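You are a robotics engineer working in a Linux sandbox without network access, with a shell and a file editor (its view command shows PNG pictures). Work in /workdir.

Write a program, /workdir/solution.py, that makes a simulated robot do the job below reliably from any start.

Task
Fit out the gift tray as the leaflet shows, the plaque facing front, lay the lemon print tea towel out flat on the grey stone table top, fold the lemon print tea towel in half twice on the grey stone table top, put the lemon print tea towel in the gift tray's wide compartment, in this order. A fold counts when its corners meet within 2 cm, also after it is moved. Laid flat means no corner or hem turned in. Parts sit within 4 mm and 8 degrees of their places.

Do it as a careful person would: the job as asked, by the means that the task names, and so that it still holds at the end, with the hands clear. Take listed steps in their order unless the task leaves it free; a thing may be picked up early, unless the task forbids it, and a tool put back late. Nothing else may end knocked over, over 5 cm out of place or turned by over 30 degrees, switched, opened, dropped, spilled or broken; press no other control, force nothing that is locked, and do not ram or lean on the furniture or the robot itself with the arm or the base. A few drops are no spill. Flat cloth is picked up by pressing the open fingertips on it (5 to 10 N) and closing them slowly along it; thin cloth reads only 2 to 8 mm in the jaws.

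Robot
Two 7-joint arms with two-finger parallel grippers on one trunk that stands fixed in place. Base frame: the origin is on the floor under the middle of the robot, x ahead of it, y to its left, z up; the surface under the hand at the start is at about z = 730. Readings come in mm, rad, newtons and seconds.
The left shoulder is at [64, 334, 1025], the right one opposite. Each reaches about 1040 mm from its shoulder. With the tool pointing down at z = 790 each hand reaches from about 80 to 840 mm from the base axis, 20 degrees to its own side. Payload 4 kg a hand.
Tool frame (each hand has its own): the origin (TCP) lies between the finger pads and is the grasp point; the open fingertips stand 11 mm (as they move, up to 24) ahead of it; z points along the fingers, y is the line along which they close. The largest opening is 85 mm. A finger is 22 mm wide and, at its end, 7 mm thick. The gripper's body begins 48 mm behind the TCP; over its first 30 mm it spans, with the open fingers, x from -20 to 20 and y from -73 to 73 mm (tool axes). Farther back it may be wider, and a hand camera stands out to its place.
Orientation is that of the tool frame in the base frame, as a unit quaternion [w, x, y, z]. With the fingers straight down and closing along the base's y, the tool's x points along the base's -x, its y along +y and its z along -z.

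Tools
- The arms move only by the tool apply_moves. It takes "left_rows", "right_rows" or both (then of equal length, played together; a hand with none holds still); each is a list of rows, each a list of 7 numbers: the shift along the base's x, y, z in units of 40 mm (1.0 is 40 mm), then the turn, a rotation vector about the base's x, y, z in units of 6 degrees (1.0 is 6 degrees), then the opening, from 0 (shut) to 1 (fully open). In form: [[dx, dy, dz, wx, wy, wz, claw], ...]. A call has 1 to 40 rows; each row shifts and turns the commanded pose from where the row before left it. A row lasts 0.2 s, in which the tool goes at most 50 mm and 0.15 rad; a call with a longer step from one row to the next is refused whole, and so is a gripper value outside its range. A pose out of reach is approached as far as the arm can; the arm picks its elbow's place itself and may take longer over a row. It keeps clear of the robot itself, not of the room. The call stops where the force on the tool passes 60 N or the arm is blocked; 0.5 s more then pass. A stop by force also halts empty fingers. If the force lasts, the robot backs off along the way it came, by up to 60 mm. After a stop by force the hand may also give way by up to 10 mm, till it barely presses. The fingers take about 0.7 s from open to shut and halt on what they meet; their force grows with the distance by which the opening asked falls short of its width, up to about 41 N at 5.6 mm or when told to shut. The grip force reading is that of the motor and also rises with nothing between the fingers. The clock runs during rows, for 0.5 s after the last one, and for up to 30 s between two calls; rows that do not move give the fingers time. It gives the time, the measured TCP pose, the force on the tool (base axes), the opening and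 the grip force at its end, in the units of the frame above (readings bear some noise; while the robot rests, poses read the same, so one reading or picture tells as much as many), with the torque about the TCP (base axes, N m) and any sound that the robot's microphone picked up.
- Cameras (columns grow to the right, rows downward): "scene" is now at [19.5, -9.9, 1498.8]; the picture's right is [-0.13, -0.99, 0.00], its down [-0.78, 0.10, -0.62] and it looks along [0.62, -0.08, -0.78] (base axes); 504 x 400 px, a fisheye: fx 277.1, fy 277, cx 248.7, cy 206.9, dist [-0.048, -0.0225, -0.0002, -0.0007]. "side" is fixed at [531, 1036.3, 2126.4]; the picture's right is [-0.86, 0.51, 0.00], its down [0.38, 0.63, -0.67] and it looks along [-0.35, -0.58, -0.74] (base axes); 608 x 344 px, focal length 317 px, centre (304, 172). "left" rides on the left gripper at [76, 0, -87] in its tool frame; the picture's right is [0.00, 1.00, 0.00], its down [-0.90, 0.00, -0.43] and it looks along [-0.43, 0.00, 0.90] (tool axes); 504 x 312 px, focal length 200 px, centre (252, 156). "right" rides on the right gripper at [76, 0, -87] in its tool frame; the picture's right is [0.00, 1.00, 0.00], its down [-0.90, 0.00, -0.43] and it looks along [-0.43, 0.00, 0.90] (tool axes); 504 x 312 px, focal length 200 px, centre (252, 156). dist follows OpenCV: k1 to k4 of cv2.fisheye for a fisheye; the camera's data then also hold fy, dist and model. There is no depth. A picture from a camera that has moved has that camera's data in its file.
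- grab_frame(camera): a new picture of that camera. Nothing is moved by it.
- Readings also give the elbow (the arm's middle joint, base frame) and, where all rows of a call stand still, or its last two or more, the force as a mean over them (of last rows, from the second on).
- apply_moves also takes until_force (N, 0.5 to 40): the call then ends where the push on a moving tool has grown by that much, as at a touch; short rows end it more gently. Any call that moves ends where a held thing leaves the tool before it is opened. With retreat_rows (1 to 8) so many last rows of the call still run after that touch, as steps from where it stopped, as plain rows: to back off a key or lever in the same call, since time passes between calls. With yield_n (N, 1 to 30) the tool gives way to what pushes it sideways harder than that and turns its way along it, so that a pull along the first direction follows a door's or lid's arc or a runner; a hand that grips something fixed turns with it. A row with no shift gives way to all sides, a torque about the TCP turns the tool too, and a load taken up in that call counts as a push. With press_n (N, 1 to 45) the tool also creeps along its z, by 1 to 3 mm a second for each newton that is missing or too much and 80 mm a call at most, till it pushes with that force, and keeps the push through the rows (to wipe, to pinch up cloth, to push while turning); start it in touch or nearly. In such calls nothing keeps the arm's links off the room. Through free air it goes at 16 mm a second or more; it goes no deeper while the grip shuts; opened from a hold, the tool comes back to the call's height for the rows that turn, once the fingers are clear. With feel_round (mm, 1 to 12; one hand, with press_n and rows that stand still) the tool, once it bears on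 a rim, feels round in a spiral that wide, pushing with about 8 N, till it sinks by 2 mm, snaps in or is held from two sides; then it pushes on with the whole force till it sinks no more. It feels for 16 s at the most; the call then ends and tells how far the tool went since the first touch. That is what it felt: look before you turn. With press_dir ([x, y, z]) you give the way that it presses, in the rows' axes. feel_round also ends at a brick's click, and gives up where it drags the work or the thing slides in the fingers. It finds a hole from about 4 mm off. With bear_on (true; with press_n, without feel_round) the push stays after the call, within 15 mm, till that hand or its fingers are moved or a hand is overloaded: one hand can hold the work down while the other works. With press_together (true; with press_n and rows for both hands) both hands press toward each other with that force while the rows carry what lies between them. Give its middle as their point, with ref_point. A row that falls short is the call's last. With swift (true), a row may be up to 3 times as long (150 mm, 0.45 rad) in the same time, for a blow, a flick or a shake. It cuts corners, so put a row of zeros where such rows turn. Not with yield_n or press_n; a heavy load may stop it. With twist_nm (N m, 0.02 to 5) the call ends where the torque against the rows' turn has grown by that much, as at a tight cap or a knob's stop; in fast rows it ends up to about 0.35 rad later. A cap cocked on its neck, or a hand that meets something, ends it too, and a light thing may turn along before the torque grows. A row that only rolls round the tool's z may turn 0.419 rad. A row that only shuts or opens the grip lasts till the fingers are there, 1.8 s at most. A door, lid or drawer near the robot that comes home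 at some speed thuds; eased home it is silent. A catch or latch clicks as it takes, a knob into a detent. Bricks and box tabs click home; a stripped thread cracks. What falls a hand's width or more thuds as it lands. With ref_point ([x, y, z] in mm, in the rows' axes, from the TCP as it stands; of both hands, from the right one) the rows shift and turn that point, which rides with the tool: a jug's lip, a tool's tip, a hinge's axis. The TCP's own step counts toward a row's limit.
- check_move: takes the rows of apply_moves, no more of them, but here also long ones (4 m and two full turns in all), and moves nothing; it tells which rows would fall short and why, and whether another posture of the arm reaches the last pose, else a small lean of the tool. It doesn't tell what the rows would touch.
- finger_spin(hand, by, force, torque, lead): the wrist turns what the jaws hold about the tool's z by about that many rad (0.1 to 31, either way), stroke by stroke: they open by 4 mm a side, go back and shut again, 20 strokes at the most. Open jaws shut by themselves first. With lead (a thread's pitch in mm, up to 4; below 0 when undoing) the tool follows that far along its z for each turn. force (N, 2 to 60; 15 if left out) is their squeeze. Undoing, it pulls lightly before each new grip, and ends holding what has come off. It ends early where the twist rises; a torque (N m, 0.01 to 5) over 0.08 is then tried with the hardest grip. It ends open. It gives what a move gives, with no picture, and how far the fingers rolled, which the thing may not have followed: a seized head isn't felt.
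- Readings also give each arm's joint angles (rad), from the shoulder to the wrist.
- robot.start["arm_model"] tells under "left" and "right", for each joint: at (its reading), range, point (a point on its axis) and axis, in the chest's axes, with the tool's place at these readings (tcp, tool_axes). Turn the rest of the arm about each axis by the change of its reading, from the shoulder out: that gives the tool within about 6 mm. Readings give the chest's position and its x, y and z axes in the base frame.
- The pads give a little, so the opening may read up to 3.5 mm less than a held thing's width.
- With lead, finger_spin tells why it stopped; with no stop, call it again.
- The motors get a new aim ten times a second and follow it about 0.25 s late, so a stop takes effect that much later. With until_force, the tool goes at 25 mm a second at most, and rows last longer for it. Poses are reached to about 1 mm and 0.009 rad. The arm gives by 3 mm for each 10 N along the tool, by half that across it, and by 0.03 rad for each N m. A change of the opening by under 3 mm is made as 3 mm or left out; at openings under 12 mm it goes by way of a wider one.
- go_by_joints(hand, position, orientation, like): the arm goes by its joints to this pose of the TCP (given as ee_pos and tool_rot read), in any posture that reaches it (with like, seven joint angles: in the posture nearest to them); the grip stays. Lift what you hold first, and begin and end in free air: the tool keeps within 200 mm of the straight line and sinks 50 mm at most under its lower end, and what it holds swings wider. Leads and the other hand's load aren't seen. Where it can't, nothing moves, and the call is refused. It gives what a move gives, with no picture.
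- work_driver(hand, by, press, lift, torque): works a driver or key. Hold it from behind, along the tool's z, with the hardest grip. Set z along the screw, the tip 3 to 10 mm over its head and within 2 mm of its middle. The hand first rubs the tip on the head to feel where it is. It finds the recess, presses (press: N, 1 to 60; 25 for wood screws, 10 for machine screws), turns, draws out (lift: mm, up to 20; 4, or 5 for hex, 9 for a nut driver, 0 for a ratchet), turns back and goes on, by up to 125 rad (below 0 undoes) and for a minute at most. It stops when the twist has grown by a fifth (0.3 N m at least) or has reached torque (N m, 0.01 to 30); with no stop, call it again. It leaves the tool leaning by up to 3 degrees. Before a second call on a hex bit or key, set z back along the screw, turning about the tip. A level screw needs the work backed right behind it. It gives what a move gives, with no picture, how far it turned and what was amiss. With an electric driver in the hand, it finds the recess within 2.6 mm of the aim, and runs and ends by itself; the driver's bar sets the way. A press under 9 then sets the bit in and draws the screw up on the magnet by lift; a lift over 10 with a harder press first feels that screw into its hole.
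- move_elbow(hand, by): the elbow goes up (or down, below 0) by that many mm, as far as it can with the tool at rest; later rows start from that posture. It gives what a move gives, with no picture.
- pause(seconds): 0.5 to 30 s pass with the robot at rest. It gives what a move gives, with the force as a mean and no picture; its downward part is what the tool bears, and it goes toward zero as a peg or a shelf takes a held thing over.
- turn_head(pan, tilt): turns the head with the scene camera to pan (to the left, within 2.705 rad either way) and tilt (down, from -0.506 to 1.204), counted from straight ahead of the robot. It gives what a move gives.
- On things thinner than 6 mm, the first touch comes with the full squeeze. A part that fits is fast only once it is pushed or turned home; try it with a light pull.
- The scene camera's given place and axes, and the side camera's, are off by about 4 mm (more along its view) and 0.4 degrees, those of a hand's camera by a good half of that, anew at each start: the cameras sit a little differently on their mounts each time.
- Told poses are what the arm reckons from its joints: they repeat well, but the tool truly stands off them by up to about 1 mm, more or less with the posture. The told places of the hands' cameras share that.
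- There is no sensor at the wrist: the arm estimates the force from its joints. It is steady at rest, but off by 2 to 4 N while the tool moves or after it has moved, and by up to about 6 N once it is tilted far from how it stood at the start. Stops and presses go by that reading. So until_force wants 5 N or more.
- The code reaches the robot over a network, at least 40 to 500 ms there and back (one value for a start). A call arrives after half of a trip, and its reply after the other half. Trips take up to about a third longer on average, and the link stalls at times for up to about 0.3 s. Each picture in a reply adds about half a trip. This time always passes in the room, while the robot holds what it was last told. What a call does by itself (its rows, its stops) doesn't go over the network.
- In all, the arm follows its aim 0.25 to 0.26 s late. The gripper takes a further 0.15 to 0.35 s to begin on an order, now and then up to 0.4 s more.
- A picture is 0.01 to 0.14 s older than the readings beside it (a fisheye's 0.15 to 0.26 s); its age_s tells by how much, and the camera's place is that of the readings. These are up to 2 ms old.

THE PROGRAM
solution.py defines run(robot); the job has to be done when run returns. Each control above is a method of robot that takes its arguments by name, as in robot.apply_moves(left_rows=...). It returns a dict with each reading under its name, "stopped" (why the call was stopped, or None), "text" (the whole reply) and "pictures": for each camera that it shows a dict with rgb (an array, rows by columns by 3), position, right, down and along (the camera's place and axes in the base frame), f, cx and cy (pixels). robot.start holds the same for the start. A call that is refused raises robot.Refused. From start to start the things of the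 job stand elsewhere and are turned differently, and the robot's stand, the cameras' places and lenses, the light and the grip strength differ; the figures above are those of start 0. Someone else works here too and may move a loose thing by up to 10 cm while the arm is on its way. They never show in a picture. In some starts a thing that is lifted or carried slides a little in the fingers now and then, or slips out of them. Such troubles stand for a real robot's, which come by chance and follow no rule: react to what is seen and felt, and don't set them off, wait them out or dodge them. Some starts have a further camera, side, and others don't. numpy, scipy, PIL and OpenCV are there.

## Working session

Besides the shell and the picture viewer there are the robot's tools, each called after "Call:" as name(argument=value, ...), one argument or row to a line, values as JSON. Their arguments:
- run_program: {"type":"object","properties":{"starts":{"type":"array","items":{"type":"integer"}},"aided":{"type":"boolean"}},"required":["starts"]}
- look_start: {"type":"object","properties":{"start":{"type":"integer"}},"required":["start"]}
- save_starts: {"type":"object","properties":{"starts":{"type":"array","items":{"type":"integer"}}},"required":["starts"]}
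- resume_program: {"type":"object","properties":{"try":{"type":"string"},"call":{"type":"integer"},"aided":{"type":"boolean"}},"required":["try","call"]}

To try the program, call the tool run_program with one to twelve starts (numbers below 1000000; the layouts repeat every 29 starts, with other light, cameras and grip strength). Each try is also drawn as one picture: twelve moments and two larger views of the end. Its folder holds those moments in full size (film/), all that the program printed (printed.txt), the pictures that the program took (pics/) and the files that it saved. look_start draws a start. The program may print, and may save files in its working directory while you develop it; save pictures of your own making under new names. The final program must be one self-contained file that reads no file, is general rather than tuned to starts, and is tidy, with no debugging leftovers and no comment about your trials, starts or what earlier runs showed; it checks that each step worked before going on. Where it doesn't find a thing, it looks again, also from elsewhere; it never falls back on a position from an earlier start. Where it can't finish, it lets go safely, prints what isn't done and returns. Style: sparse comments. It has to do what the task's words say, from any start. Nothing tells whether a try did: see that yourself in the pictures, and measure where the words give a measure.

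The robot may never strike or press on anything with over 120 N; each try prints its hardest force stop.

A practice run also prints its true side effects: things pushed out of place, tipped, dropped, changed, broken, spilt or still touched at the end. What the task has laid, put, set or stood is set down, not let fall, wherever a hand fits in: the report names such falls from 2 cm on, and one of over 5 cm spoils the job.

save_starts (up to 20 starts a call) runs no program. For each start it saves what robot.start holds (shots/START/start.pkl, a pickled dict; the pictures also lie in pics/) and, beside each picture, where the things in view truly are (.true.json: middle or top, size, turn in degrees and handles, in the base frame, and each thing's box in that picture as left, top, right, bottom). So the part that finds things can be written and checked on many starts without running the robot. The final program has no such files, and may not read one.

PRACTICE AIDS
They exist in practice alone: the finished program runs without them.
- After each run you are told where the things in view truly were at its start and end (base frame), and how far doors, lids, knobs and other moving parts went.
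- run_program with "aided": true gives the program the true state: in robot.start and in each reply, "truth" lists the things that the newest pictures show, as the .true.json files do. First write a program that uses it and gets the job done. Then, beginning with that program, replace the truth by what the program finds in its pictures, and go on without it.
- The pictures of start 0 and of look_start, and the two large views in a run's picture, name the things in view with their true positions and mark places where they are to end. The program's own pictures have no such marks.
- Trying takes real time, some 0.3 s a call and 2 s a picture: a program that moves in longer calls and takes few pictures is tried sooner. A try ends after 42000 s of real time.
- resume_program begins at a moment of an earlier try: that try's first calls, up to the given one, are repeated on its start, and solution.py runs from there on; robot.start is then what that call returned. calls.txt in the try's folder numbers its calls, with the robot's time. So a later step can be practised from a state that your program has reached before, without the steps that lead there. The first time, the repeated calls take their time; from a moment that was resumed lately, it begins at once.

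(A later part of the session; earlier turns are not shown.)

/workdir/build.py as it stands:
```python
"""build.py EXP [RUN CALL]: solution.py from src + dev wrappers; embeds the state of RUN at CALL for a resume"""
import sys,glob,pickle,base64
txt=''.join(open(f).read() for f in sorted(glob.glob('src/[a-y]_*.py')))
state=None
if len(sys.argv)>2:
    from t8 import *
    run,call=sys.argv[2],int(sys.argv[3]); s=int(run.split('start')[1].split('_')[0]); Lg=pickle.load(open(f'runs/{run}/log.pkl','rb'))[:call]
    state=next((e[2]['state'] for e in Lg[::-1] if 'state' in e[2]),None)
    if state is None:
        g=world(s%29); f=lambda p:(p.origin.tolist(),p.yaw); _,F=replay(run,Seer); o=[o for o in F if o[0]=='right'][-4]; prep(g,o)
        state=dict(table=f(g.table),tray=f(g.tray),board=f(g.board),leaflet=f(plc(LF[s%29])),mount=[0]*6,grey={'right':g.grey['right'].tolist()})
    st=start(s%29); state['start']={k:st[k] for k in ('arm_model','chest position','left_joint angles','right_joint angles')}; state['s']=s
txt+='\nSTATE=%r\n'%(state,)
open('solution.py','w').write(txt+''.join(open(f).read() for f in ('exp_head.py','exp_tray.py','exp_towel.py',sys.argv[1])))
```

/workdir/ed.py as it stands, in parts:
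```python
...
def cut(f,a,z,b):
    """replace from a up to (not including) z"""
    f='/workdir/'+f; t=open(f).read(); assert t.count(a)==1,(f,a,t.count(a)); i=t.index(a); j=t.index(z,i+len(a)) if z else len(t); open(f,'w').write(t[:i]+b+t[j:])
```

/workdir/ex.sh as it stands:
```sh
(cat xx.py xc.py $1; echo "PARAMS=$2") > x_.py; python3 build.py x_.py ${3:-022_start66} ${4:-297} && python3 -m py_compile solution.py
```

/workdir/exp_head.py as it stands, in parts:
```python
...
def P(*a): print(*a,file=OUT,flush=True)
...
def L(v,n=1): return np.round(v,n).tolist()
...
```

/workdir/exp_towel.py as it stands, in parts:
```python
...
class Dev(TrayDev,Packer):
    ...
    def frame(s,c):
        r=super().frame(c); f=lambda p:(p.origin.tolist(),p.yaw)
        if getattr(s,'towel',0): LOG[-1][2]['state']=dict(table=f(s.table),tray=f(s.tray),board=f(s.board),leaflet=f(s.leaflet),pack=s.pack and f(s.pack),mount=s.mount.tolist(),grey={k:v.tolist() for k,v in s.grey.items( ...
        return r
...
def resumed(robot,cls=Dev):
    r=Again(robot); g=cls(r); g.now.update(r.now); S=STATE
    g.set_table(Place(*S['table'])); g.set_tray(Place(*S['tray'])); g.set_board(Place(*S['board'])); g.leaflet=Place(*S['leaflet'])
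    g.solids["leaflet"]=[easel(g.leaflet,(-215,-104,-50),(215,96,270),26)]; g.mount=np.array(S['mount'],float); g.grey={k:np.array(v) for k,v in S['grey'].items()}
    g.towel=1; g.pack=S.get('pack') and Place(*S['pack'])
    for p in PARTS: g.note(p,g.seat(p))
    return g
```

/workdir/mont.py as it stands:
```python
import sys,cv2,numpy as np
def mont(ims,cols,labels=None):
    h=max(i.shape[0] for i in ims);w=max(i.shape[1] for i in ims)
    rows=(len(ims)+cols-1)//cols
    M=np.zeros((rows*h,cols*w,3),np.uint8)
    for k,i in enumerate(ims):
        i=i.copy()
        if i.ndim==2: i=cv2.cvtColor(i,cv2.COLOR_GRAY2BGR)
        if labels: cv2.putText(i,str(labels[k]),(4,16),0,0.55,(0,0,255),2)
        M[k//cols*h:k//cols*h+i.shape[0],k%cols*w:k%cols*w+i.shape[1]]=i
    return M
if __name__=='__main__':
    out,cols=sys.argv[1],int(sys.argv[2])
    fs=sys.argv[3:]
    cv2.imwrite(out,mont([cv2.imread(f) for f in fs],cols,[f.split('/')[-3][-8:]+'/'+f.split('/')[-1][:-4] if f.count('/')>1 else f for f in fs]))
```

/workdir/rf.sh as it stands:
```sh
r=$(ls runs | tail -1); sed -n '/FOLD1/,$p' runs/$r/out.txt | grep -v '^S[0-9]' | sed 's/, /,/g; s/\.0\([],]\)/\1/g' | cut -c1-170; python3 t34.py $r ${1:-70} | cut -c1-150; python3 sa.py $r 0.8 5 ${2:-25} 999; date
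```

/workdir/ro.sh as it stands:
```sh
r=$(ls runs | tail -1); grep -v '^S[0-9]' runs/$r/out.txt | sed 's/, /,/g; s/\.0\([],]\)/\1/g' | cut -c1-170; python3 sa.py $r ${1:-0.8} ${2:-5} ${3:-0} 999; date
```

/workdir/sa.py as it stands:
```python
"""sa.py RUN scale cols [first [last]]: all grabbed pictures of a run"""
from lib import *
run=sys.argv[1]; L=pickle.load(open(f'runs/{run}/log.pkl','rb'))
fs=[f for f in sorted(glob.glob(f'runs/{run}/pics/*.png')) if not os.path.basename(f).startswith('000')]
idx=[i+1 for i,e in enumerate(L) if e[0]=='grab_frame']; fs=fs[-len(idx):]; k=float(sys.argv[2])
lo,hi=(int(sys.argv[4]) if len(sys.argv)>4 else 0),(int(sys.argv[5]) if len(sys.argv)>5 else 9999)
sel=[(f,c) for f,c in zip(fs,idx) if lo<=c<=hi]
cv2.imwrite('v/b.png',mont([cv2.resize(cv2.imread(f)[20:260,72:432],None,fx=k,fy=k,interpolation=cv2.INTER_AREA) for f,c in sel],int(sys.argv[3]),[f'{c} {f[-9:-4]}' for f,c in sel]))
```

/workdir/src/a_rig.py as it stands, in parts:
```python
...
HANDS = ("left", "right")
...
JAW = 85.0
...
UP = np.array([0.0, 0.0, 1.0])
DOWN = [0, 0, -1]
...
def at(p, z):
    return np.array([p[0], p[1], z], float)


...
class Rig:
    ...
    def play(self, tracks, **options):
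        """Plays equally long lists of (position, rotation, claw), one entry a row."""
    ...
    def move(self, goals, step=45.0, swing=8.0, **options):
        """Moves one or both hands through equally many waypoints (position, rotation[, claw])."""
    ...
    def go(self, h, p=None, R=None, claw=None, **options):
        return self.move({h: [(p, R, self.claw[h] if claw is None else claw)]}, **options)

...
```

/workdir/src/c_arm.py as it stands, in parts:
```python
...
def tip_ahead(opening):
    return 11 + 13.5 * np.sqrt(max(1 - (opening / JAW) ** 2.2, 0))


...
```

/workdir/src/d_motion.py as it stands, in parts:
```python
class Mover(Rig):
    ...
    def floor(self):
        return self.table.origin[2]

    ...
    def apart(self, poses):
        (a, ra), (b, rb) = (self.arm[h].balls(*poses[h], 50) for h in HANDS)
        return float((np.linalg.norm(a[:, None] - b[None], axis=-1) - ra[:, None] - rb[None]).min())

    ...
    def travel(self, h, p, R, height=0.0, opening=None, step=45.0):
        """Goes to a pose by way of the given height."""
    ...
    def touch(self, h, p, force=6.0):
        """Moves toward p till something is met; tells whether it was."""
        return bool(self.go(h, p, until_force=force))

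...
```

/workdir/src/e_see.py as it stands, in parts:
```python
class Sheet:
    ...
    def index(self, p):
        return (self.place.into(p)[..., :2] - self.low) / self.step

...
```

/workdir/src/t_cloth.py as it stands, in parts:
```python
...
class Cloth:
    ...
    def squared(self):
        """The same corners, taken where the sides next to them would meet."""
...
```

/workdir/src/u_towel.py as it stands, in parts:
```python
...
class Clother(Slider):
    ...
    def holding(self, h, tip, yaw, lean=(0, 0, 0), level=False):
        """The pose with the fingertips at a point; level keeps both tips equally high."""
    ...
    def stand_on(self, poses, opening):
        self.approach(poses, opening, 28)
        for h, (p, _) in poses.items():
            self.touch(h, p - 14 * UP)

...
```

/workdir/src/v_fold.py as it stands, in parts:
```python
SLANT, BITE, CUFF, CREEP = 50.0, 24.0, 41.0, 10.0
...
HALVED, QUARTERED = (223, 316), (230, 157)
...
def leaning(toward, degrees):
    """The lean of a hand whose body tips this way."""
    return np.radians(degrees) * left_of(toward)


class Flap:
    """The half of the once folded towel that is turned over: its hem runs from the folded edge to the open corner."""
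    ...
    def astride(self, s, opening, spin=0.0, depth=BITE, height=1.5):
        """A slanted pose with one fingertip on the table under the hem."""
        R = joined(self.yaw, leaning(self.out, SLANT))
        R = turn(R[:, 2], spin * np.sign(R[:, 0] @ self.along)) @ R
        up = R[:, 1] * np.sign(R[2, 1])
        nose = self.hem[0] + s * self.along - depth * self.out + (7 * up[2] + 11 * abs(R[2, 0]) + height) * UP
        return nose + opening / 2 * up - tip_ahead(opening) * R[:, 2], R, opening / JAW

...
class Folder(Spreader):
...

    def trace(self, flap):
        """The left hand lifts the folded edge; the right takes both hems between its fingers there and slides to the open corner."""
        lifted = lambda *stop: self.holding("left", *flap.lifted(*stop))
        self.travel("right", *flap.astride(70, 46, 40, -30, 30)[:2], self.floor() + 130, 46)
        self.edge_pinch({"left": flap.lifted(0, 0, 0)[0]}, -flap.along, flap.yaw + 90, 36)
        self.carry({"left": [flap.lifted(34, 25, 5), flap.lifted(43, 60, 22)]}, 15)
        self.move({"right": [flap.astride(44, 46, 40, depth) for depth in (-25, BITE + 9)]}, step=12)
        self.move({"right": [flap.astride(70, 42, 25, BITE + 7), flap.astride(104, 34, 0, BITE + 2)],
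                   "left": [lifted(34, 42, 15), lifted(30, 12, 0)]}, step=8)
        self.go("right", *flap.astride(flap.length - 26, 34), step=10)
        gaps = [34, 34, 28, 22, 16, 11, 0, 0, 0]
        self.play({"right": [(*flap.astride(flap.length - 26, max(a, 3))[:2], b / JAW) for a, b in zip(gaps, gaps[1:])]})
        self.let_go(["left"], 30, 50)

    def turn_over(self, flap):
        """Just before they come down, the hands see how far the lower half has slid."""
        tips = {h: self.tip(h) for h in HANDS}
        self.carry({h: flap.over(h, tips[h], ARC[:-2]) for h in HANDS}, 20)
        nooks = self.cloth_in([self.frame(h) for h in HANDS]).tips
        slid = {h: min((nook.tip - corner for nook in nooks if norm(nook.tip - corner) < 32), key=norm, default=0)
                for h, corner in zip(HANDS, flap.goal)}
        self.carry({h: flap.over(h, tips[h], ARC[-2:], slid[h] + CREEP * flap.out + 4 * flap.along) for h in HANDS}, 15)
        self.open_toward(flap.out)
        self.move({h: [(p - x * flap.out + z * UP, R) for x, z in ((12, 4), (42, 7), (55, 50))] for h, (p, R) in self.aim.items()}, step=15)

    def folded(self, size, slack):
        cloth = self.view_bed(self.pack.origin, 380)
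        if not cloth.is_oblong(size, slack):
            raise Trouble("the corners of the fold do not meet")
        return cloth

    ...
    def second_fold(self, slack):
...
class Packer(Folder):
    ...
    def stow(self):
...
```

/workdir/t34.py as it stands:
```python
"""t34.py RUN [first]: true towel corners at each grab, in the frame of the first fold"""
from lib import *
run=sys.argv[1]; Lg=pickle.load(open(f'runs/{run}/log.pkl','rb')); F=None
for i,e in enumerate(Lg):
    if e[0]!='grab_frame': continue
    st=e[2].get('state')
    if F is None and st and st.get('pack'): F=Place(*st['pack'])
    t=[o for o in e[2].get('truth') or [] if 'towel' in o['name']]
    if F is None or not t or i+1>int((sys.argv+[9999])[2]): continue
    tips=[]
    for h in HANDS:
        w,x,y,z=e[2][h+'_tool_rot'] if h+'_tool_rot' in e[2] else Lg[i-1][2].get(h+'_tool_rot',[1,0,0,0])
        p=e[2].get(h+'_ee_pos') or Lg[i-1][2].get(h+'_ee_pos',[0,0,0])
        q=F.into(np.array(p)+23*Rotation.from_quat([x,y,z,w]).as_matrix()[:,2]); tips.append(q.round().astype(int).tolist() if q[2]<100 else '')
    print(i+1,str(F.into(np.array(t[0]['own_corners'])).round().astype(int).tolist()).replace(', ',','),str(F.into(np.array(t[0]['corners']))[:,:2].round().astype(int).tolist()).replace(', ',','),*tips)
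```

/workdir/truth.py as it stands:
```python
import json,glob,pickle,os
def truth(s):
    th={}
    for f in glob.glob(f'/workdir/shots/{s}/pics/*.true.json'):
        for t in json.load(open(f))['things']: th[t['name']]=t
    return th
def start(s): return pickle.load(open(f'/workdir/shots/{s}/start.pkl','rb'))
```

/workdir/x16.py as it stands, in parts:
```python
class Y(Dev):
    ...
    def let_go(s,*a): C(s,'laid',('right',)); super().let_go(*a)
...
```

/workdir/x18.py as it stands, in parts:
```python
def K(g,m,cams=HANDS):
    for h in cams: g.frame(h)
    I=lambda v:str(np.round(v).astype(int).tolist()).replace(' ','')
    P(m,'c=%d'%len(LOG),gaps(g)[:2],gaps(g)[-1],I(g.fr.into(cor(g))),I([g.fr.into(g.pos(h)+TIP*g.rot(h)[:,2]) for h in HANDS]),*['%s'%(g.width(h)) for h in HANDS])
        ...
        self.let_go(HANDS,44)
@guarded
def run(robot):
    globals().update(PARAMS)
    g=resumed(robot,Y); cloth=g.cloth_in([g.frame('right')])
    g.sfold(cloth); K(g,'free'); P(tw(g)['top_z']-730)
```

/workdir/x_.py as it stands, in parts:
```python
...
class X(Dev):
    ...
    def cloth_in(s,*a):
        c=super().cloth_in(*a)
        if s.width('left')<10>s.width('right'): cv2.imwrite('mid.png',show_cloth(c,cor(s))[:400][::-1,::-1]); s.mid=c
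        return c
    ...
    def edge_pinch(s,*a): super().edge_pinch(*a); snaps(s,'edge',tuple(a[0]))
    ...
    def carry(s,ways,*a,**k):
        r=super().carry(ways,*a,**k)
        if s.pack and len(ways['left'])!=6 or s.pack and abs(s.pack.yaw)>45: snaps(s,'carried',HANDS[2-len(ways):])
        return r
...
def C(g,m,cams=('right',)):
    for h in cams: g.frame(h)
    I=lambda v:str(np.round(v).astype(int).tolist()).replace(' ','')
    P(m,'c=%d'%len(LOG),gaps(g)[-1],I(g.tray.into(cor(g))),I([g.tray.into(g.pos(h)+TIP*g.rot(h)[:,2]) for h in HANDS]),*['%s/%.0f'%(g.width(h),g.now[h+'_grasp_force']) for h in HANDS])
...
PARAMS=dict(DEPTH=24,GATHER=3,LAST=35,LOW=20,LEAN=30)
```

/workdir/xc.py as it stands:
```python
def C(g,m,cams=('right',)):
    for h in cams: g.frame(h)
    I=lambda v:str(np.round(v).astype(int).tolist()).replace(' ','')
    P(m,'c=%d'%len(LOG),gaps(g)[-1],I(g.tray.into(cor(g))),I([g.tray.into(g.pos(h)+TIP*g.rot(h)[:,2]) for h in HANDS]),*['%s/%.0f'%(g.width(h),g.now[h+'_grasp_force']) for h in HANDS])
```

View /workdir/v/b.png

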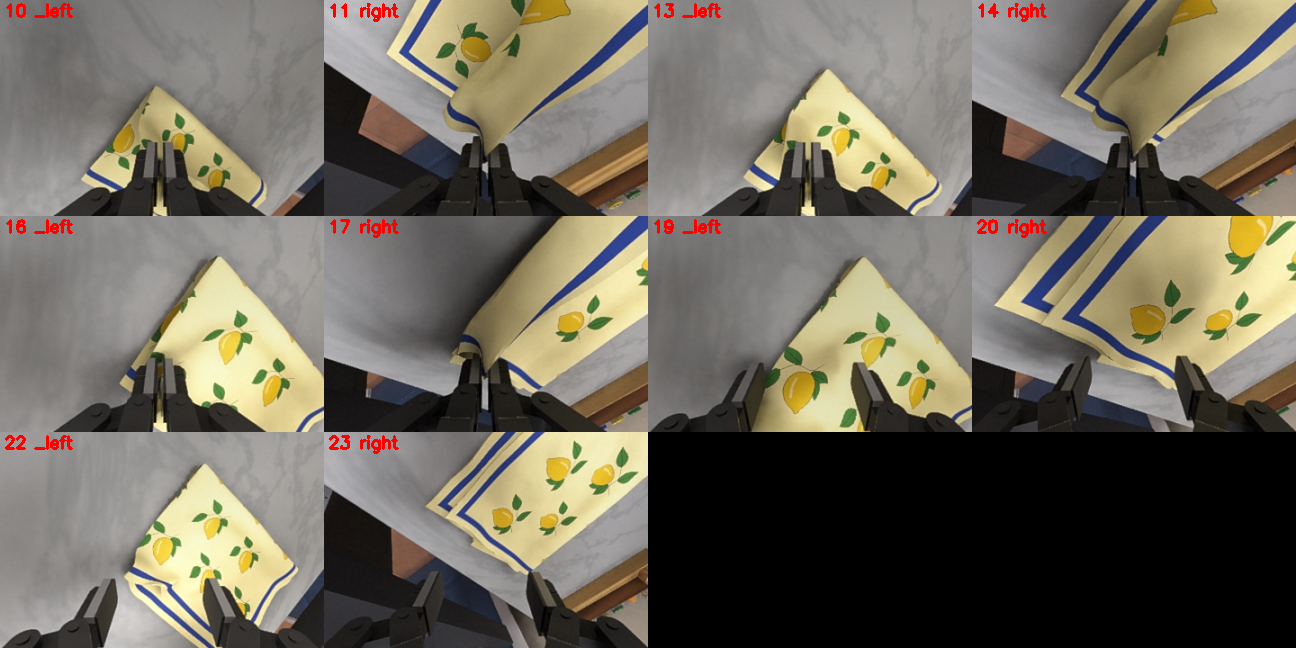

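```bash
cd /workdir; python3 - <<'E'
t=open('x18.py').read()
head=t[:t.index('class Y')]
open('xk.py','w').write(head)
open('x20.py','w').write(head+'''@guarded
def run(robot):
    g=resumed(robot); cloth=g.cloth_in([g.frame('right')]); g.fr=g.pack
    a,b,c,d=cloth.squared(); flap=Flap(np.array([b,a]),np.array([c,d])); K(g,'begin',())
    g.travel("right",*flap.astride(215,46,0,-75,20)[:2],g.floor()+130,46)
    for s,depth,roll in PARAMS:
        h='left'; spot=flap.hem[1]-s*flap.along-depth*flap.out
        p,R=g.holding(h,at(spot,g.floor()),flap.yaw+90,leaning(flap.along,roll),True)
        g.stand_on({h:(p,R)},85)
        for lo,hi in ((85,62),(62,40)):
            g.play({h:[(at(p,g.aim[h][0][2]+tip_ahead(w)-tip_ahead(lo)),R,w/JAW) for w in np.r_[np.linspace(lo,hi,6),hi]]},press_n=8,press_dir=DOWN)
            K(g,'w%d'%hi,('right',))
        g.play({h:[(at(p,g.aim[h][0][2]+tip_ahead(w)-tip_ahead(40)),R,w/JAW) for w in np.r_[np.linspace(40,85,6),85]]},press_n=5,press_dir=DOWN)
        g.move({h:[(g.aim[h][0]+50*UP,None)]},step=25); K(g,'free',('right',))
''')
E
./ex.sh x20.py "[(56,32,0),(36,32,1.8)]" 049_start66 33
```

```text
(no output)
```

Call:
resume_program(
  try="049_start66",
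  call=310,
  aided=true,
)

```text
start 66: the program ran to its end; ended at 686 s after 24 calls; force stops 0; side effects: none; picture: runs/063_start66/film.png
truly, at the start (base frame, mm): wooden gift tray middle [508.0, -489.0, 748.0], turned -85.0 degrees; tray divider middle [437.0, 225.0, 761.0], turned -87.0 degrees; blue gift cup middle [381.0, 287.0, 764.0], turned -87.0 degrees; yellow gift cup middle [433.0, 340.0, 764.0], turned -87.0 degrees; green gift cup middle [362.0, 355.0, 764.0], turned -169.0 degrees; citrus candle middle [491.0, 320.0, 764.0], turned -92.0 degrees; gift plaque middle [554.0, 319.0, 768.0], turned -87.0 degrees; lemon print tea towel middle [445.0, -79.0, 749.0], its own corners [[531.0, -48.0, 731.0], [384.0, 27.0, 731.0], [411.0, -221.0, 731.0], [568.0, -87.0, 736.0]], 30% lying open; grey stone table top top [663.0, -63.0, 730.0], turned 92.0 degrees; gift tray's wide compartment top [504.0, -444.0, 736.0], turned -85.0 degrees; cup board middle [433.0, 285.0, 740.0], turned -87.0 degrees
truly, at the end (base frame, mm): wooden gift tray middle [504.0, -493.0, 748.0], turned -85.0 degrees; tray divider middle [508.0, -547.0, 759.0], turned -85.0 degrees; blue gift cup middle [416.0, -602.0, 764.0], turned 128.0 degrees; yellow gift cup middle [473.0, -596.0, 764.0], turned -172.0 degrees; citrus candle middle [589.0, -587.0, 765.0], turned 137.0 degrees; gift plaque middle [628.0, -583.0, 768.0], turned -85.0 degrees; lemon print tea towel middle [431.0, -77.0, 732.0], its own corners [[354.0, -245.0, 733.0], [355.0, -245.0, 731.0], [308.0, 61.0, 731.0], [304.0, 63.0, 734.0]], 51% lying open; grey stone table top top [663.0, -63.0, 730.0], turned 92.0 degrees; gift tray's wide compartment top [500.0, -447.0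, 736.0], turned -85.0 degrees; beam board middle [630.0, -404.0, 460.0], turned -88.0 degrees
```

```bash
cd /workdir; ./ro.sh 1.2 3 2
```

```text
begin c=1 [6,6] 317 [[-125,-156,2],[-120,-158,1],[-119,156,1],[-123,159,4]] [[170,374,296],[-61,12,254]] 85.2 85.2
w62 c=9 [4,6] 315 [[-112,-160,3],[-116,-159,1],[-122,152,1],[-127,154,4]] [[-73,-130,0],[-117,-219,43]] 61.6 46.0
w40 c=11 [5,6] 315 [[-104,-160,3],[-107,-158,1],[-122,152,1],[-127,154,4]] [[-74,-127,4],[-117,-219,43]] 39.6 46.0
free c=14 [5,6] 315 [[-136,-155,4],[-132,-158,1],[-122,153,1],[-125,156,4]] [[-72,-126,40],[-117,-219,43]] 85.2 46.0
w62 c=18 [3,5] 316 [[-121,-161,4],[-122,-161,1],[-122,153,1],[-125,155,4]] [[-93,-128,0],[-117,-219,43]] 62.0 46.0
w40 c=20 [5,6] 313 [[-116,-160,7],[-113,-160,2],[-122,151,1],[-126,153,4]] [[-92,-128,4],[-117,-219,43]] 39.6 46.0
free c=23 [2,5] 312 [[-145,-156,3],[-144,-157,1],[-121,152,1],[-124,155,4]] [[-93,-124,41],[-117,-219,43]] 84.8 46.0
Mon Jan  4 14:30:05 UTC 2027
```

View /workdir/v/b.png

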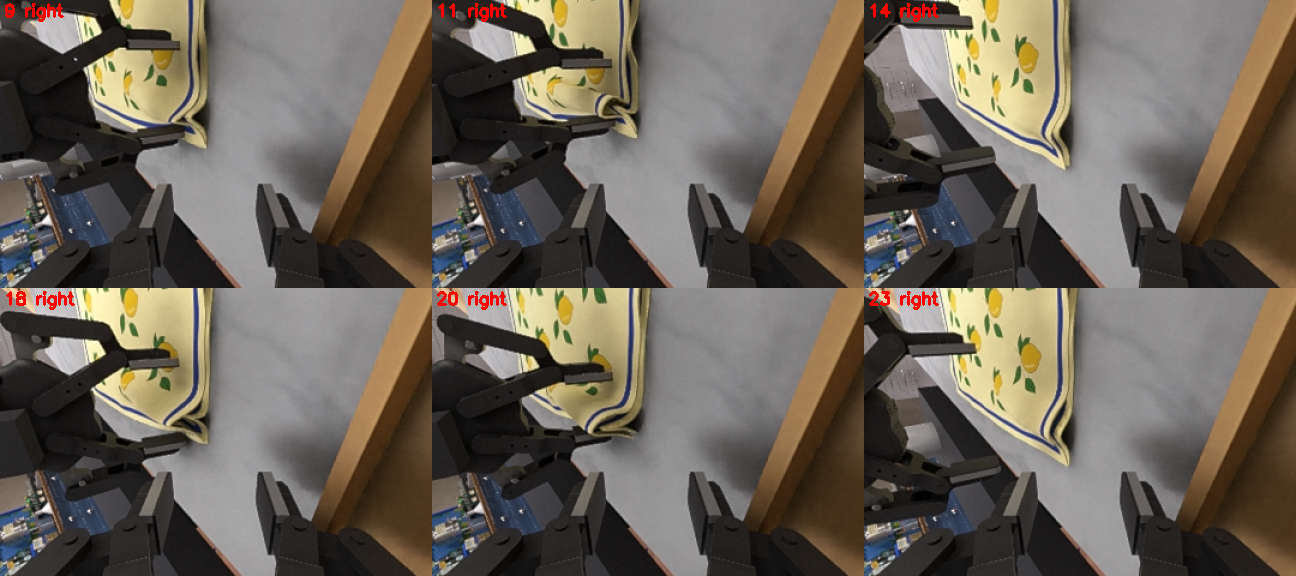

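```bash
cd /workdir; python3 - <<'E'
from lib import *
fs=[f for f in sorted(glob.glob('runs/063_start66/pics/*.png')) if not os.path.basename(f).startswith('000')][-6:]
cv2.imwrite('v/b.png',mont([cv2.resize(cv2.imread(f)[20:170,170:290],None,fx=3.2,fy=3.2,interpolation=cv2.INTER_CUBIC) for f in fs],3,[str(i) for i in range(6)]))
E
```

```text
(no output)
```

View /workdir/v/b.png

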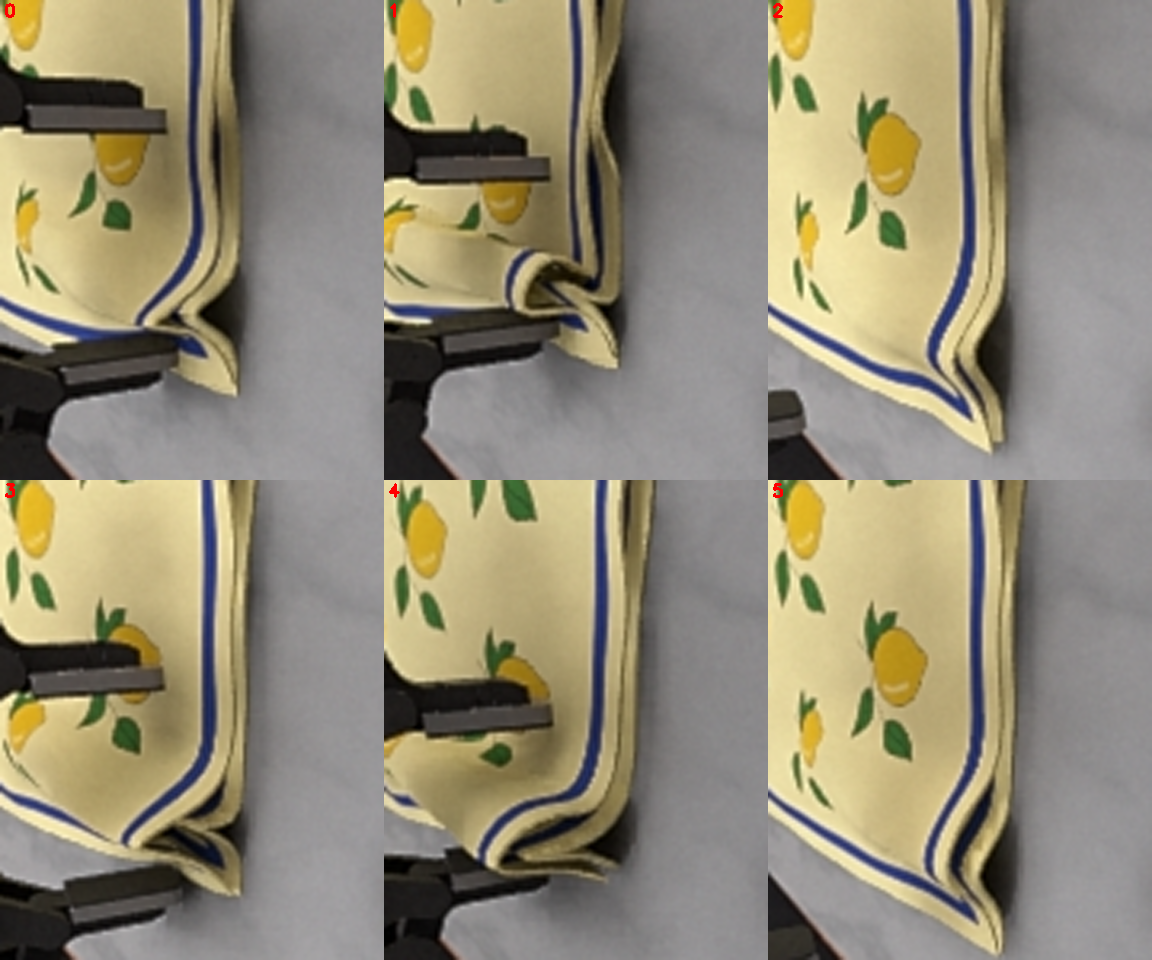

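```bash
cd /workdir; (cat xk.py; cat <<'E') > x21.py
@guarded
def run(robot):
    globals().update(PARAMS)
    g=self=resumed(robot); cloth=g.cloth_in([g.frame('right')]); g.fr=g.pack
    a,b,c,d=cloth.squared(); flap=Flap(np.array([b,a]),np.array([c,d])); K(g,'begin',())
    lifted = lambda *stop: self.holding("left", *flap.lifted(*stop))
    self.travel("right", *flap.astride(70, 46, 40, -30, 30)[:2], self.floor() + 130, 46)
    self.edge_pinch({"left": flap.lifted(0, 0, 0)[0]}, -flap.along, flap.yaw + 90, CF)
    self.carry({"left": [flap.lifted(CF-2, 25, 5), flap.lifted(CF+12, 66, 22)]}, 15); K(g,'up',('right',))
    self.move({"right": [flap.astride(CF+18, 46, 40, depth) for depth in (-25, BITE + 9)]}, step=12)
    ways={"right": [flap.astride(CF+30, 42, 20, BITE + 7), flap.astride(CF+38, 36, 0, BITE + 3)], "left": [lifted(CF, 42, 22), lifted(CF-6, 12, 20)]}
    P([L(self.apart({h:ways[h][k][:2] for h in HANDS})) for k in (0,1)])
    self.move(ways, step=8)
    self.touch("left", self.aim["left"][0]-20*UP); K(g,'pin',('right',))
    self.go("right", *flap.astride(flap.length - 26, 34), step=10); K(g,'slid',('right',))
    gs = [34, 34, 28, 22, 16, 11, 0, 0, 0]
    self.play({"right": [(*flap.astride(flap.length - 26, max(a, 3))[:2], b / JAW) for a, b in zip(gs, gs[1:])]})
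    self.let_go(["left"], 30, 50); K(g,'traced',('right',))
E
./ex.sh x21.py "dict(CF=36)" 049_start66 33
```

```text
(no output)
```

Call:
resume_program(
  try="049_start66",
  call=310,
  aided=true,
)

```text
start 66: the program ran to its end; ended at 686 s after 19 calls; force stops 0; side effects: gt towel is still touched; picture: runs/064_start66/film.png
truly, at the start (base frame, mm): wooden gift tray middle [508.0, -489.0, 748.0], turned -85.0 degrees; tray divider middle [437.0, 225.0, 761.0], turned -87.0 degrees; blue gift cup middle [381.0, 287.0, 764.0], turned -87.0 degrees; yellow gift cup middle [433.0, 340.0, 764.0], turned -87.0 degrees; green gift cup middle [362.0, 355.0, 764.0], turned -169.0 degrees; citrus candle middle [491.0, 320.0, 764.0], turned -92.0 degrees; gift plaque middle [554.0, 319.0, 768.0], turned -87.0 degrees; lemon print tea towel middle [445.0, -79.0, 749.0], its own corners [[531.0, -48.0, 731.0], [384.0, 27.0, 731.0], [411.0, -221.0, 731.0], [568.0, -87.0, 736.0]], 30% lying open; grey stone table top top [663.0, -63.0, 730.0], turned 92.0 degrees; gift tray's wide compartment top [504.0, -444.0, 736.0], turned -85.0 degrees; cup board middle [433.0, 285.0, 740.0], turned -87.0 degrees
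truly, at the end (base frame, mm): wooden gift tray middle [504.0, -493.0, 748.0], turned -85.0 degrees; tray divider middle [508.0, -547.0, 759.0], turned -85.0 degrees; blue gift cup middle [416.0, -602.0, 764.0], turned 128.0 degrees; yellow gift cup middle [473.0, -596.0, 764.0], turned -172.0 degrees; green gift cup middle [531.0, -592.0, 764.0], turned 15.0 degrees; gift plaque middle [628.0, -583.0, 768.0], turned -85.0 degrees; lemon print tea towel middle [442.0, -69.0, 733.0], its own corners [[366.0, -236.0, 755.0], [366.0, -238.0, 748.0], [313.0, 64.0, 731.0], [309.0, 66.0, 734.0]], 50% lying open; grey stone table top top [663.0, -63.0, 730.0], turned 92.0 degrees; gift tray's wide compartment top [500.0, -447.0, 736.0], turned -85.0 degrees; gift tray leaflet middle [896.0, -367.0, 863.0], turned -78.0 degrees; beam board middle [630.0, -404.0, 460.0], turned -88.0 degrees
```

```bash
cd /workdir; cat runs/$(ls runs | tail -1)/out.txt; ./ex.sh x21.py "dict(CF=48)" 049_start66 33
```

```text
begin c=1 [6, 6] 317 [[-125,-156,2],[-120,-158,1],[-119,156,1],[-123,159,4]] [[170,374,296],[-61,12,254]] 85.2 85.2
up c=8 [4, 5] 316 [[-120,-160,2],[-116,-162,1],[-117,151,1],[-120,154,4]] [[48,-118,59],[14,-179,53]] 2.4 46.0
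[-7.1, -12.3]
pin c=12 [4, 5] 315 [[-128,-158,2],[-124,-159,1],[-116,153,1],[-119,156,4]] [[69,-133,8],[25,-124,20]] 2.4 36.0
slid c=14 [5, 7] 309 [[-132,-151,20],[-133,-152,13],[-115,154,1],[-119,157,4]] [[68,-133,8],[-103,-127,18]] 2.4 33.2
traced c=18 [5, 7] 310 [[-131,-150,25],[-132,-152,18],[-115,154,1],[-119,157,4]] [[69,-133,58],[-103,-136,9]] 30.4 2.8
```

Call:
resume_program(
  try="049_start66",
  call=310,
  aided=true,
)

```text
start 66: the program ran to its end; ended at 685 s after 19 calls; force stops 0; side effects: gt towel is still touched; picture: runs/065_start66/film.png
truly, at the start (base frame, mm): wooden gift tray middle [508.0, -489.0, 748.0], turned -85.0 degrees; tray divider middle [437.0, 225.0, 761.0], turned -87.0 degrees; blue gift cup middle [381.0, 287.0, 764.0], turned -87.0 degrees; yellow gift cup middle [433.0, 340.0, 764.0], turned -87.0 degrees; green gift cup middle [362.0, 355.0, 764.0], turned -169.0 degrees; citrus candle middle [491.0, 320.0, 764.0], turned -92.0 degrees; gift plaque middle [554.0, 319.0, 768.0], turned -87.0 degrees; lemon print tea towel middle [445.0, -79.0, 749.0], its own corners [[531.0, -48.0, 731.0], [384.0, 27.0, 731.0], [411.0, -221.0, 731.0], [568.0, -87.0, 736.0]], 30% lying open; grey stone table top top [663.0, -63.0, 730.0], turned 92.0 degrees; gift tray's wide compartment top [504.0, -444.0, 736.0], turned -85.0 degrees; cup board middle [433.0, 285.0, 740.0], turned -87.0 degrees
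truly, at the end (base frame, mm): wooden gift tray middle [504.0, -493.0, 748.0], turned -85.0 degrees; tray divider middle [508.0, -547.0, 759.0], turned -85.0 degrees; blue gift cup middle [416.0, -602.0, 764.0], turned 128.0 degrees; yellow gift cup middle [473.0, -596.0, 764.0], turned -172.0 degrees; green gift cup middle [531.0, -592.0, 764.0], turned 15.0 degrees; gift plaque middle [628.0, -583.0, 768.0], turned -85.0 degrees; lemon print tea towel middle [455.0, -74.0, 733.0], its own corners [[393.0, -243.0, 760.0], [390.0, -240.0, 756.0], [321.0, 55.0, 731.0], [318.0, 55.0, 734.0]], 49% lying open; grey stone table top top [663.0, -63.0, 730.0], turned 92.0 degrees; gift tray's wide compartment top [500.0, -447.0, 736.0], turned -85.0 degrees; gift tray leaflet middle [896.0, -367.0, 863.0], turned -78.0 degrees; beam board middle [630.0, -404.0, 460.0], turned -88.0 degrees
```

```bash
cd /workdir; cat runs/$(ls runs | tail -1)/out.txt; cat rm.sh; ./rm.sh 2 4 >/dev/null
```

```text
begin c=1 [6, 6] 317 [[-125,-156,2],[-120,-158,1],[-119,156,1],[-123,159,4]] [[170,374,296],[-61,12,254]] 85.2 85.2
up c=8 [3, 4] 316 [[-117,-168,3],[-115,-168,1],[-109,146,1],[-112,148,4]] [[36,-118,60],[14,-179,53]] 3.6 46.0
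[-7.1, -12.3]
pin c=12 [2, 4] 317 [[-108,-170,2],[-106,-170,1],[-109,145,1],[-112,147,4]] [[58,-133,7],[13,-124,20]] 3.6 36.0
slid c=14 [4, 9] 309 [[-108,-161,33],[-110,-158,25],[-109,145,1],[-112,147,4]] [[58,-133,7],[-102,-127,19]] 3.6 33.2
traced c=18 [4, 6] 308 [[-106,-163,30],[-109,-160,26],[-110,143,1],[-112,144,4]] [[57,-133,57],[-102,-138,8]] 29.6 2.8
# rm.sh N K: logs of the last N runs, and their last K pictures
for r in $(ls runs | tail -$1); do echo $r; grep -v '^S[0-9]' runs/$r/out.txt | sed 's/, /,/g; s/\.0\([],]\)/\1/g' | cut -c1-170; done
python3 - <<F
from lib import *
fs=[f for r in sorted(glob.glob('runs/*'))[-$1:] for f in sorted(glob.glob(r+'/pics/*.png'))[-$2:]]
cv2.imwrite('v/b.png',mont([cv2.resize(cv2.imread(f)[20:260,92:412],None,fx=.75,fy=.75,interpolation=cv2.INTER_AREA) for f in fs],6,[f[5:8]+f[-10:-4] for f in fs]))
F
date
```

View /workdir/v/b.png

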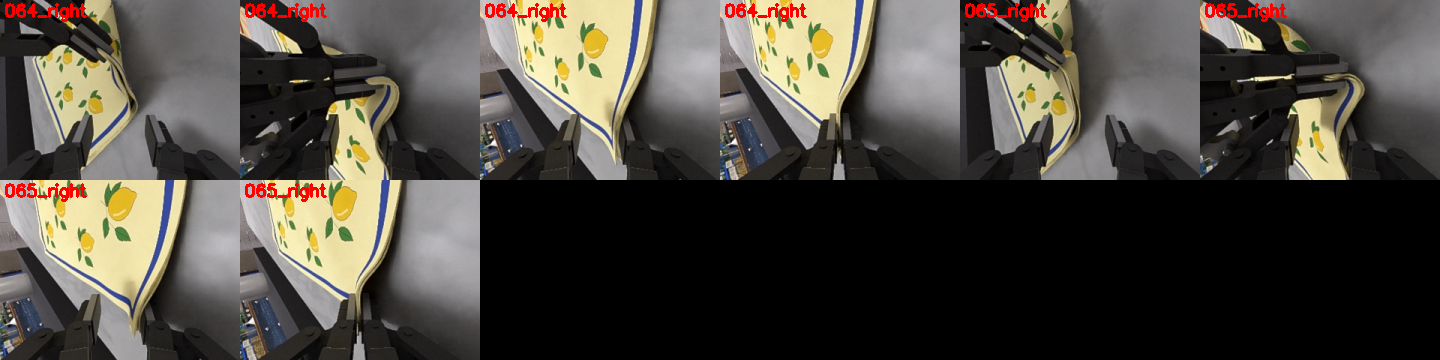

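```bash
cd /workdir; python3 - <<'E'
from ed import *
f='src/v_fold.py'
cut(f,'    def trace(self, flap):','    def turn_over(self','''    def trace(self, flap):
        """The left hand lifts the folded edge till the right has both hems between its fingers, then pins it down,
        and the right slides to the open corner."""
        lifted = lambda *stop: self.holding("left", *flap.lifted(*stop))
        self.travel("right", *flap.astride(70, 46, 40, -30, 30)[:2], self.floor() + 130, 46)
        self.edge_pinch({"left": flap.lifted(0, 0, 0)[0]}, -flap.along, flap.yaw + 90, CUFF)
        self.carry({"left": [flap.lifted(39, 25, 5), flap.lifted(55, 66, 22)]}, 15)
        self.move({"right": [flap.astride(61, 46, 40, depth) for depth in (-25, BITE + 9)]}, step=12)
        self.move({"right": [flap.astride(75, 42, 20, BITE + 7), flap.astride(85, 36, 0, BITE + 3)],
                   "left": [lifted(44, 42, 22), lifted(38, 12, 20)]}, step=8)
        self.touch("left", self.aim["left"][0] - 20 * UP)
        self.go("right", *flap.astride(flap.length - 31, 34), step=10)
        gaps = [34, 34, 28, 22, 16, 11, 0, 0, 0]
        self.play({"right": [(*flap.astride(flap.length - 31, max(a, 3))[:2], b / JAW) for a, b in zip(gaps, gaps[1:])]})
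        self.let_go(["left"], 30, 50)

''')
E
grep -n "def turn_over" src/v_fold.py; cat ed.py; cat > x22.py <<'E'
class Y(X):
    def squeeze(s,*a): C(s,'before',()); super().squeeze(*a); C(s,'shut')
@guarded
def run(robot):
    globals().update(PARAMS)
    g=resumed(robot,Y); g.second_fold(20); g.folded(QUARTERED,25); g.stow(); C(g,'end')
E
./ex.sh x22.py "{}" 049_start66 33
```

```text
108:    def turn_over(self, flap):
def sub(f,a,b):
    f='/workdir/'+f; t=open(f).read(); assert t.count(a)==1,(f,a,t.count(a)); open(f,'w').write(t.replace(a,b))
def cut(f,a,z,b):
    """replace from a up to (not including) z"""
    f='/workdir/'+f; t=open(f).read(); assert t.count(a)==1,(f,a,t.count(a)); i=t.index(a); j=t.index(z,i+len(a)) if z else len(t); open(f,'w').write(t[:i]+b+t[j:])
```

Call:
resume_program(
  try="049_start66",
  call=310,
  aided=true,
)

```text
start 66: the program ran to its end; ended at 824 s after 82 calls; force stops 0; side effects: none; picture: runs/066_start66/film.png
truly, at the start (base frame, mm): wooden gift tray middle [508.0, -489.0, 748.0], turned -85.0 degrees; tray divider middle [437.0, 225.0, 761.0], turned -87.0 degrees; blue gift cup middle [381.0, 287.0, 764.0], turned -87.0 degrees; yellow gift cup middle [433.0, 340.0, 764.0], turned -87.0 degrees; green gift cup middle [362.0, 355.0, 764.0], turned -169.0 degrees; citrus candle middle [491.0, 320.0, 764.0], turned -92.0 degrees; gift plaque middle [554.0, 319.0, 768.0], turned -87.0 degrees; lemon print tea towel middle [445.0, -79.0, 749.0], its own corners [[531.0, -48.0, 731.0], [384.0, 27.0, 731.0], [411.0, -221.0, 731.0], [568.0, -87.0, 736.0]], 30% lying open; grey stone table top top [663.0, -63.0, 730.0], turned 92.0 degrees; gift tray's wide compartment top [504.0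, -444.0, 736.0], turned -85.0 degrees; cup board middle [433.0, 285.0, 740.0], turned -87.0 degrees
truly, at the end (base frame, mm): wooden gift tray middle [501.0, -289.0, 748.0], turned -81.0 degrees; tray divider middle [509.0, -343.0, 759.0], turned -81.0 degrees; blue gift cup middle [420.0, -404.0, 764.0], turned 134.0 degrees; yellow gift cup middle [477.0, -395.0, 764.0], turned -167.0 degrees; green gift cup middle [534.0, -386.0, 764.0], turned 19.0 degrees; citrus candle middle [591.0, -377.0, 765.0], turned 137.0 degrees; gift plaque middle [635.0, -370.0, 768.0], turned -81.0 degrees; lemon print tea towel middle [489.0, -232.0, 749.0], its own corners [[395.0, -214.0, 756.0], [376.0, -197.0, 751.0], [376.0, -183.0, 742.0], [371.0, -174.0, 742.0]], 23% lying open; grey stone table top top [663.0, -63.0, 730.0], turned 92.0 degrees; gift tray's wide compartment top [493.0, -243.0, 736.0], turned -81.0 degrees
```

```bash
cd /workdir; ./rf.sh 48 14
```

```text
FOLD1 True [228,319,229,318] 0.99 [6,6,312,314,315,317]  14.0 c=5
   edge c=13 [5,5,313,315,316,318] 2.8/10 46.0/0
   carried c=15 [4,5,313,314,315,317] 2.8/10 46.0/0
   traced c=23 [8,32,281,285,304,308] 30.0/0 2.4/42
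   edge c=29 [8,31,281,285,304,308] 2.8/11 2.4/42
   carried c=35 [8,34,34,41,45,46] 2.8/10 2.4/41
   opened c=37 [8,27,31,36,46,48] 25.6/0 26.4/0
   held [35,24] s [24,176] 214 slid [[-10,-8],[9,-5]]
FOLD2 True [236,164,225,157] 0.96 [8,17,21,27,44,47] [[-40,-95,6],[-63,-108,6],[-84,-112,1],[-79,-116,5]] 34.0 c=45
   slid tray seen [1.5,-0,-0] 210 5 F 5 
FOLD2 True [237,164,223,157] 0.96 [8,17,21,27,44,47]  34.0 c=61
before c=61 47 [[-341,-104,6],[-364,-119,6],[-384,-124,1],[-378,-128,5]] [[-620,144,301],[-317,-69,254]] 85.2/0 85.2/0
shut c=68 38 [[-347,-93,10],[-367,-105,21],[-376,-114,18],[-376,-117,21]] [[-380,76,1],[-365,-102,2]] 3.6/42 4.4/13
   carried c=71 [4,13,15,22,33,36] 3.6/41 4.4/13
   carried c=74 [4,13,15,22,33,36] 3.6/42 4.4/13
TRAY True [10,17,25,26,39,49] [[-92,-92,26],[-112,-108,21],[-126,-106,12],[-136,-109,12]] 49.0 moved [-0.6,-0.1,-0] c=80
end c=81 49 [[-92,-92,26],[-112,-108,21],[-126,-106,12],[-136,-109,12]] [[-617,144,298],[-11,-86,274]] 84.8/0 85.2/0
3 [[-125,-156,2],[-120,-158,1],[-119,156,1],[-123,159,4]] [[-123,159],[-125,-156],[94,-156],[99,156]]  
5 [[-125,-156,2],[-120,-158,1],[-119,156,1],[-123,159,4]] [[-123,159],[-125,-156],[94,-156],[99,156]]  
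13 [[-119,-163,2],[-114,-166,1],[-109,149,1],[-113,152,4]] [[-113,152],[-119,-163],[65,-161],[110,139]] [64, -139, 3] [14, -179, 53]
15 [[-126,-160,2],[-122,-162,1],[-109,152,1],[-112,155,4]] [[-112,155],[-126,-160],[19,-155],[110,139]] [42, -118, 60] [14, -179, 53]
23 [[-112,-131,7],[-135,-153,13],[-108,154,1],[-113,150,5]] [[-108,154],[-135,-153],[77,-164],[111,138]] [57, -132, 56] [-98, -137, 8]
25 [[-112,-131,7],[-135,-153,13],[-108,154,1],[-113,150,5]] [[-108,154],[-135,-153],[77,-164],[111,138]]  [-98, -137, 8]
29 [[-112,-131,7],[-134,-153,13],[-108,154,1],[-113,150,5]] [[-108,154],[-134,-153],[83,-134],[111,138]] [55, -126, 3] [-97, -137, 8]
31 [[-94,103,43],[-116,110,62],[-108,154,1],[-113,149,5]] [[-108,154],[-123,0],[102,-16],[112,138]] [86, 93, 43] [-77, 104, 52]
32 [[-95,102,43],[-117,110,61],[-108,154,1],[-113,149,5]] [[-108,154],[-123,0],[102,-16],[112,138]] [-435, 162, -707] [-435, 162, -707]
34 [[-85,116,3],[-111,122,23],[-106,157,1],[-112,152,5]] [[-106,157],[-124,2],[101,-16],[112,140]] [75, 99, 9] [-71, 115, 13]
35 [[-85,116,3],[-111,123,23],[-106,157,1],[-112,152,5]] [[-106,157],[-124,2],[101,-16],[112,140]] [-435, 162, -707] [-435, 162, -707]
37 [[-92,114,8],[-110,128,21],[-107,158,1],[-112,154,5]] [[-107,158],[-124,4],[100,-15],[113,141]] [75, 92, 15] [-72, 107, 17]
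45 [[-94,113,6],[-107,137,6],[-111,157,1],[-115,152,5]] [[-111,157],[-117,1],[109,-2],[110,157]]  
47 [[-94,113,6],[-107,137,6],[-111,157,1],[-115,152,5]] [[-111,157],[-117,1],[109,-2],[110,157]]  
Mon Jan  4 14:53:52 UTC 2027
```

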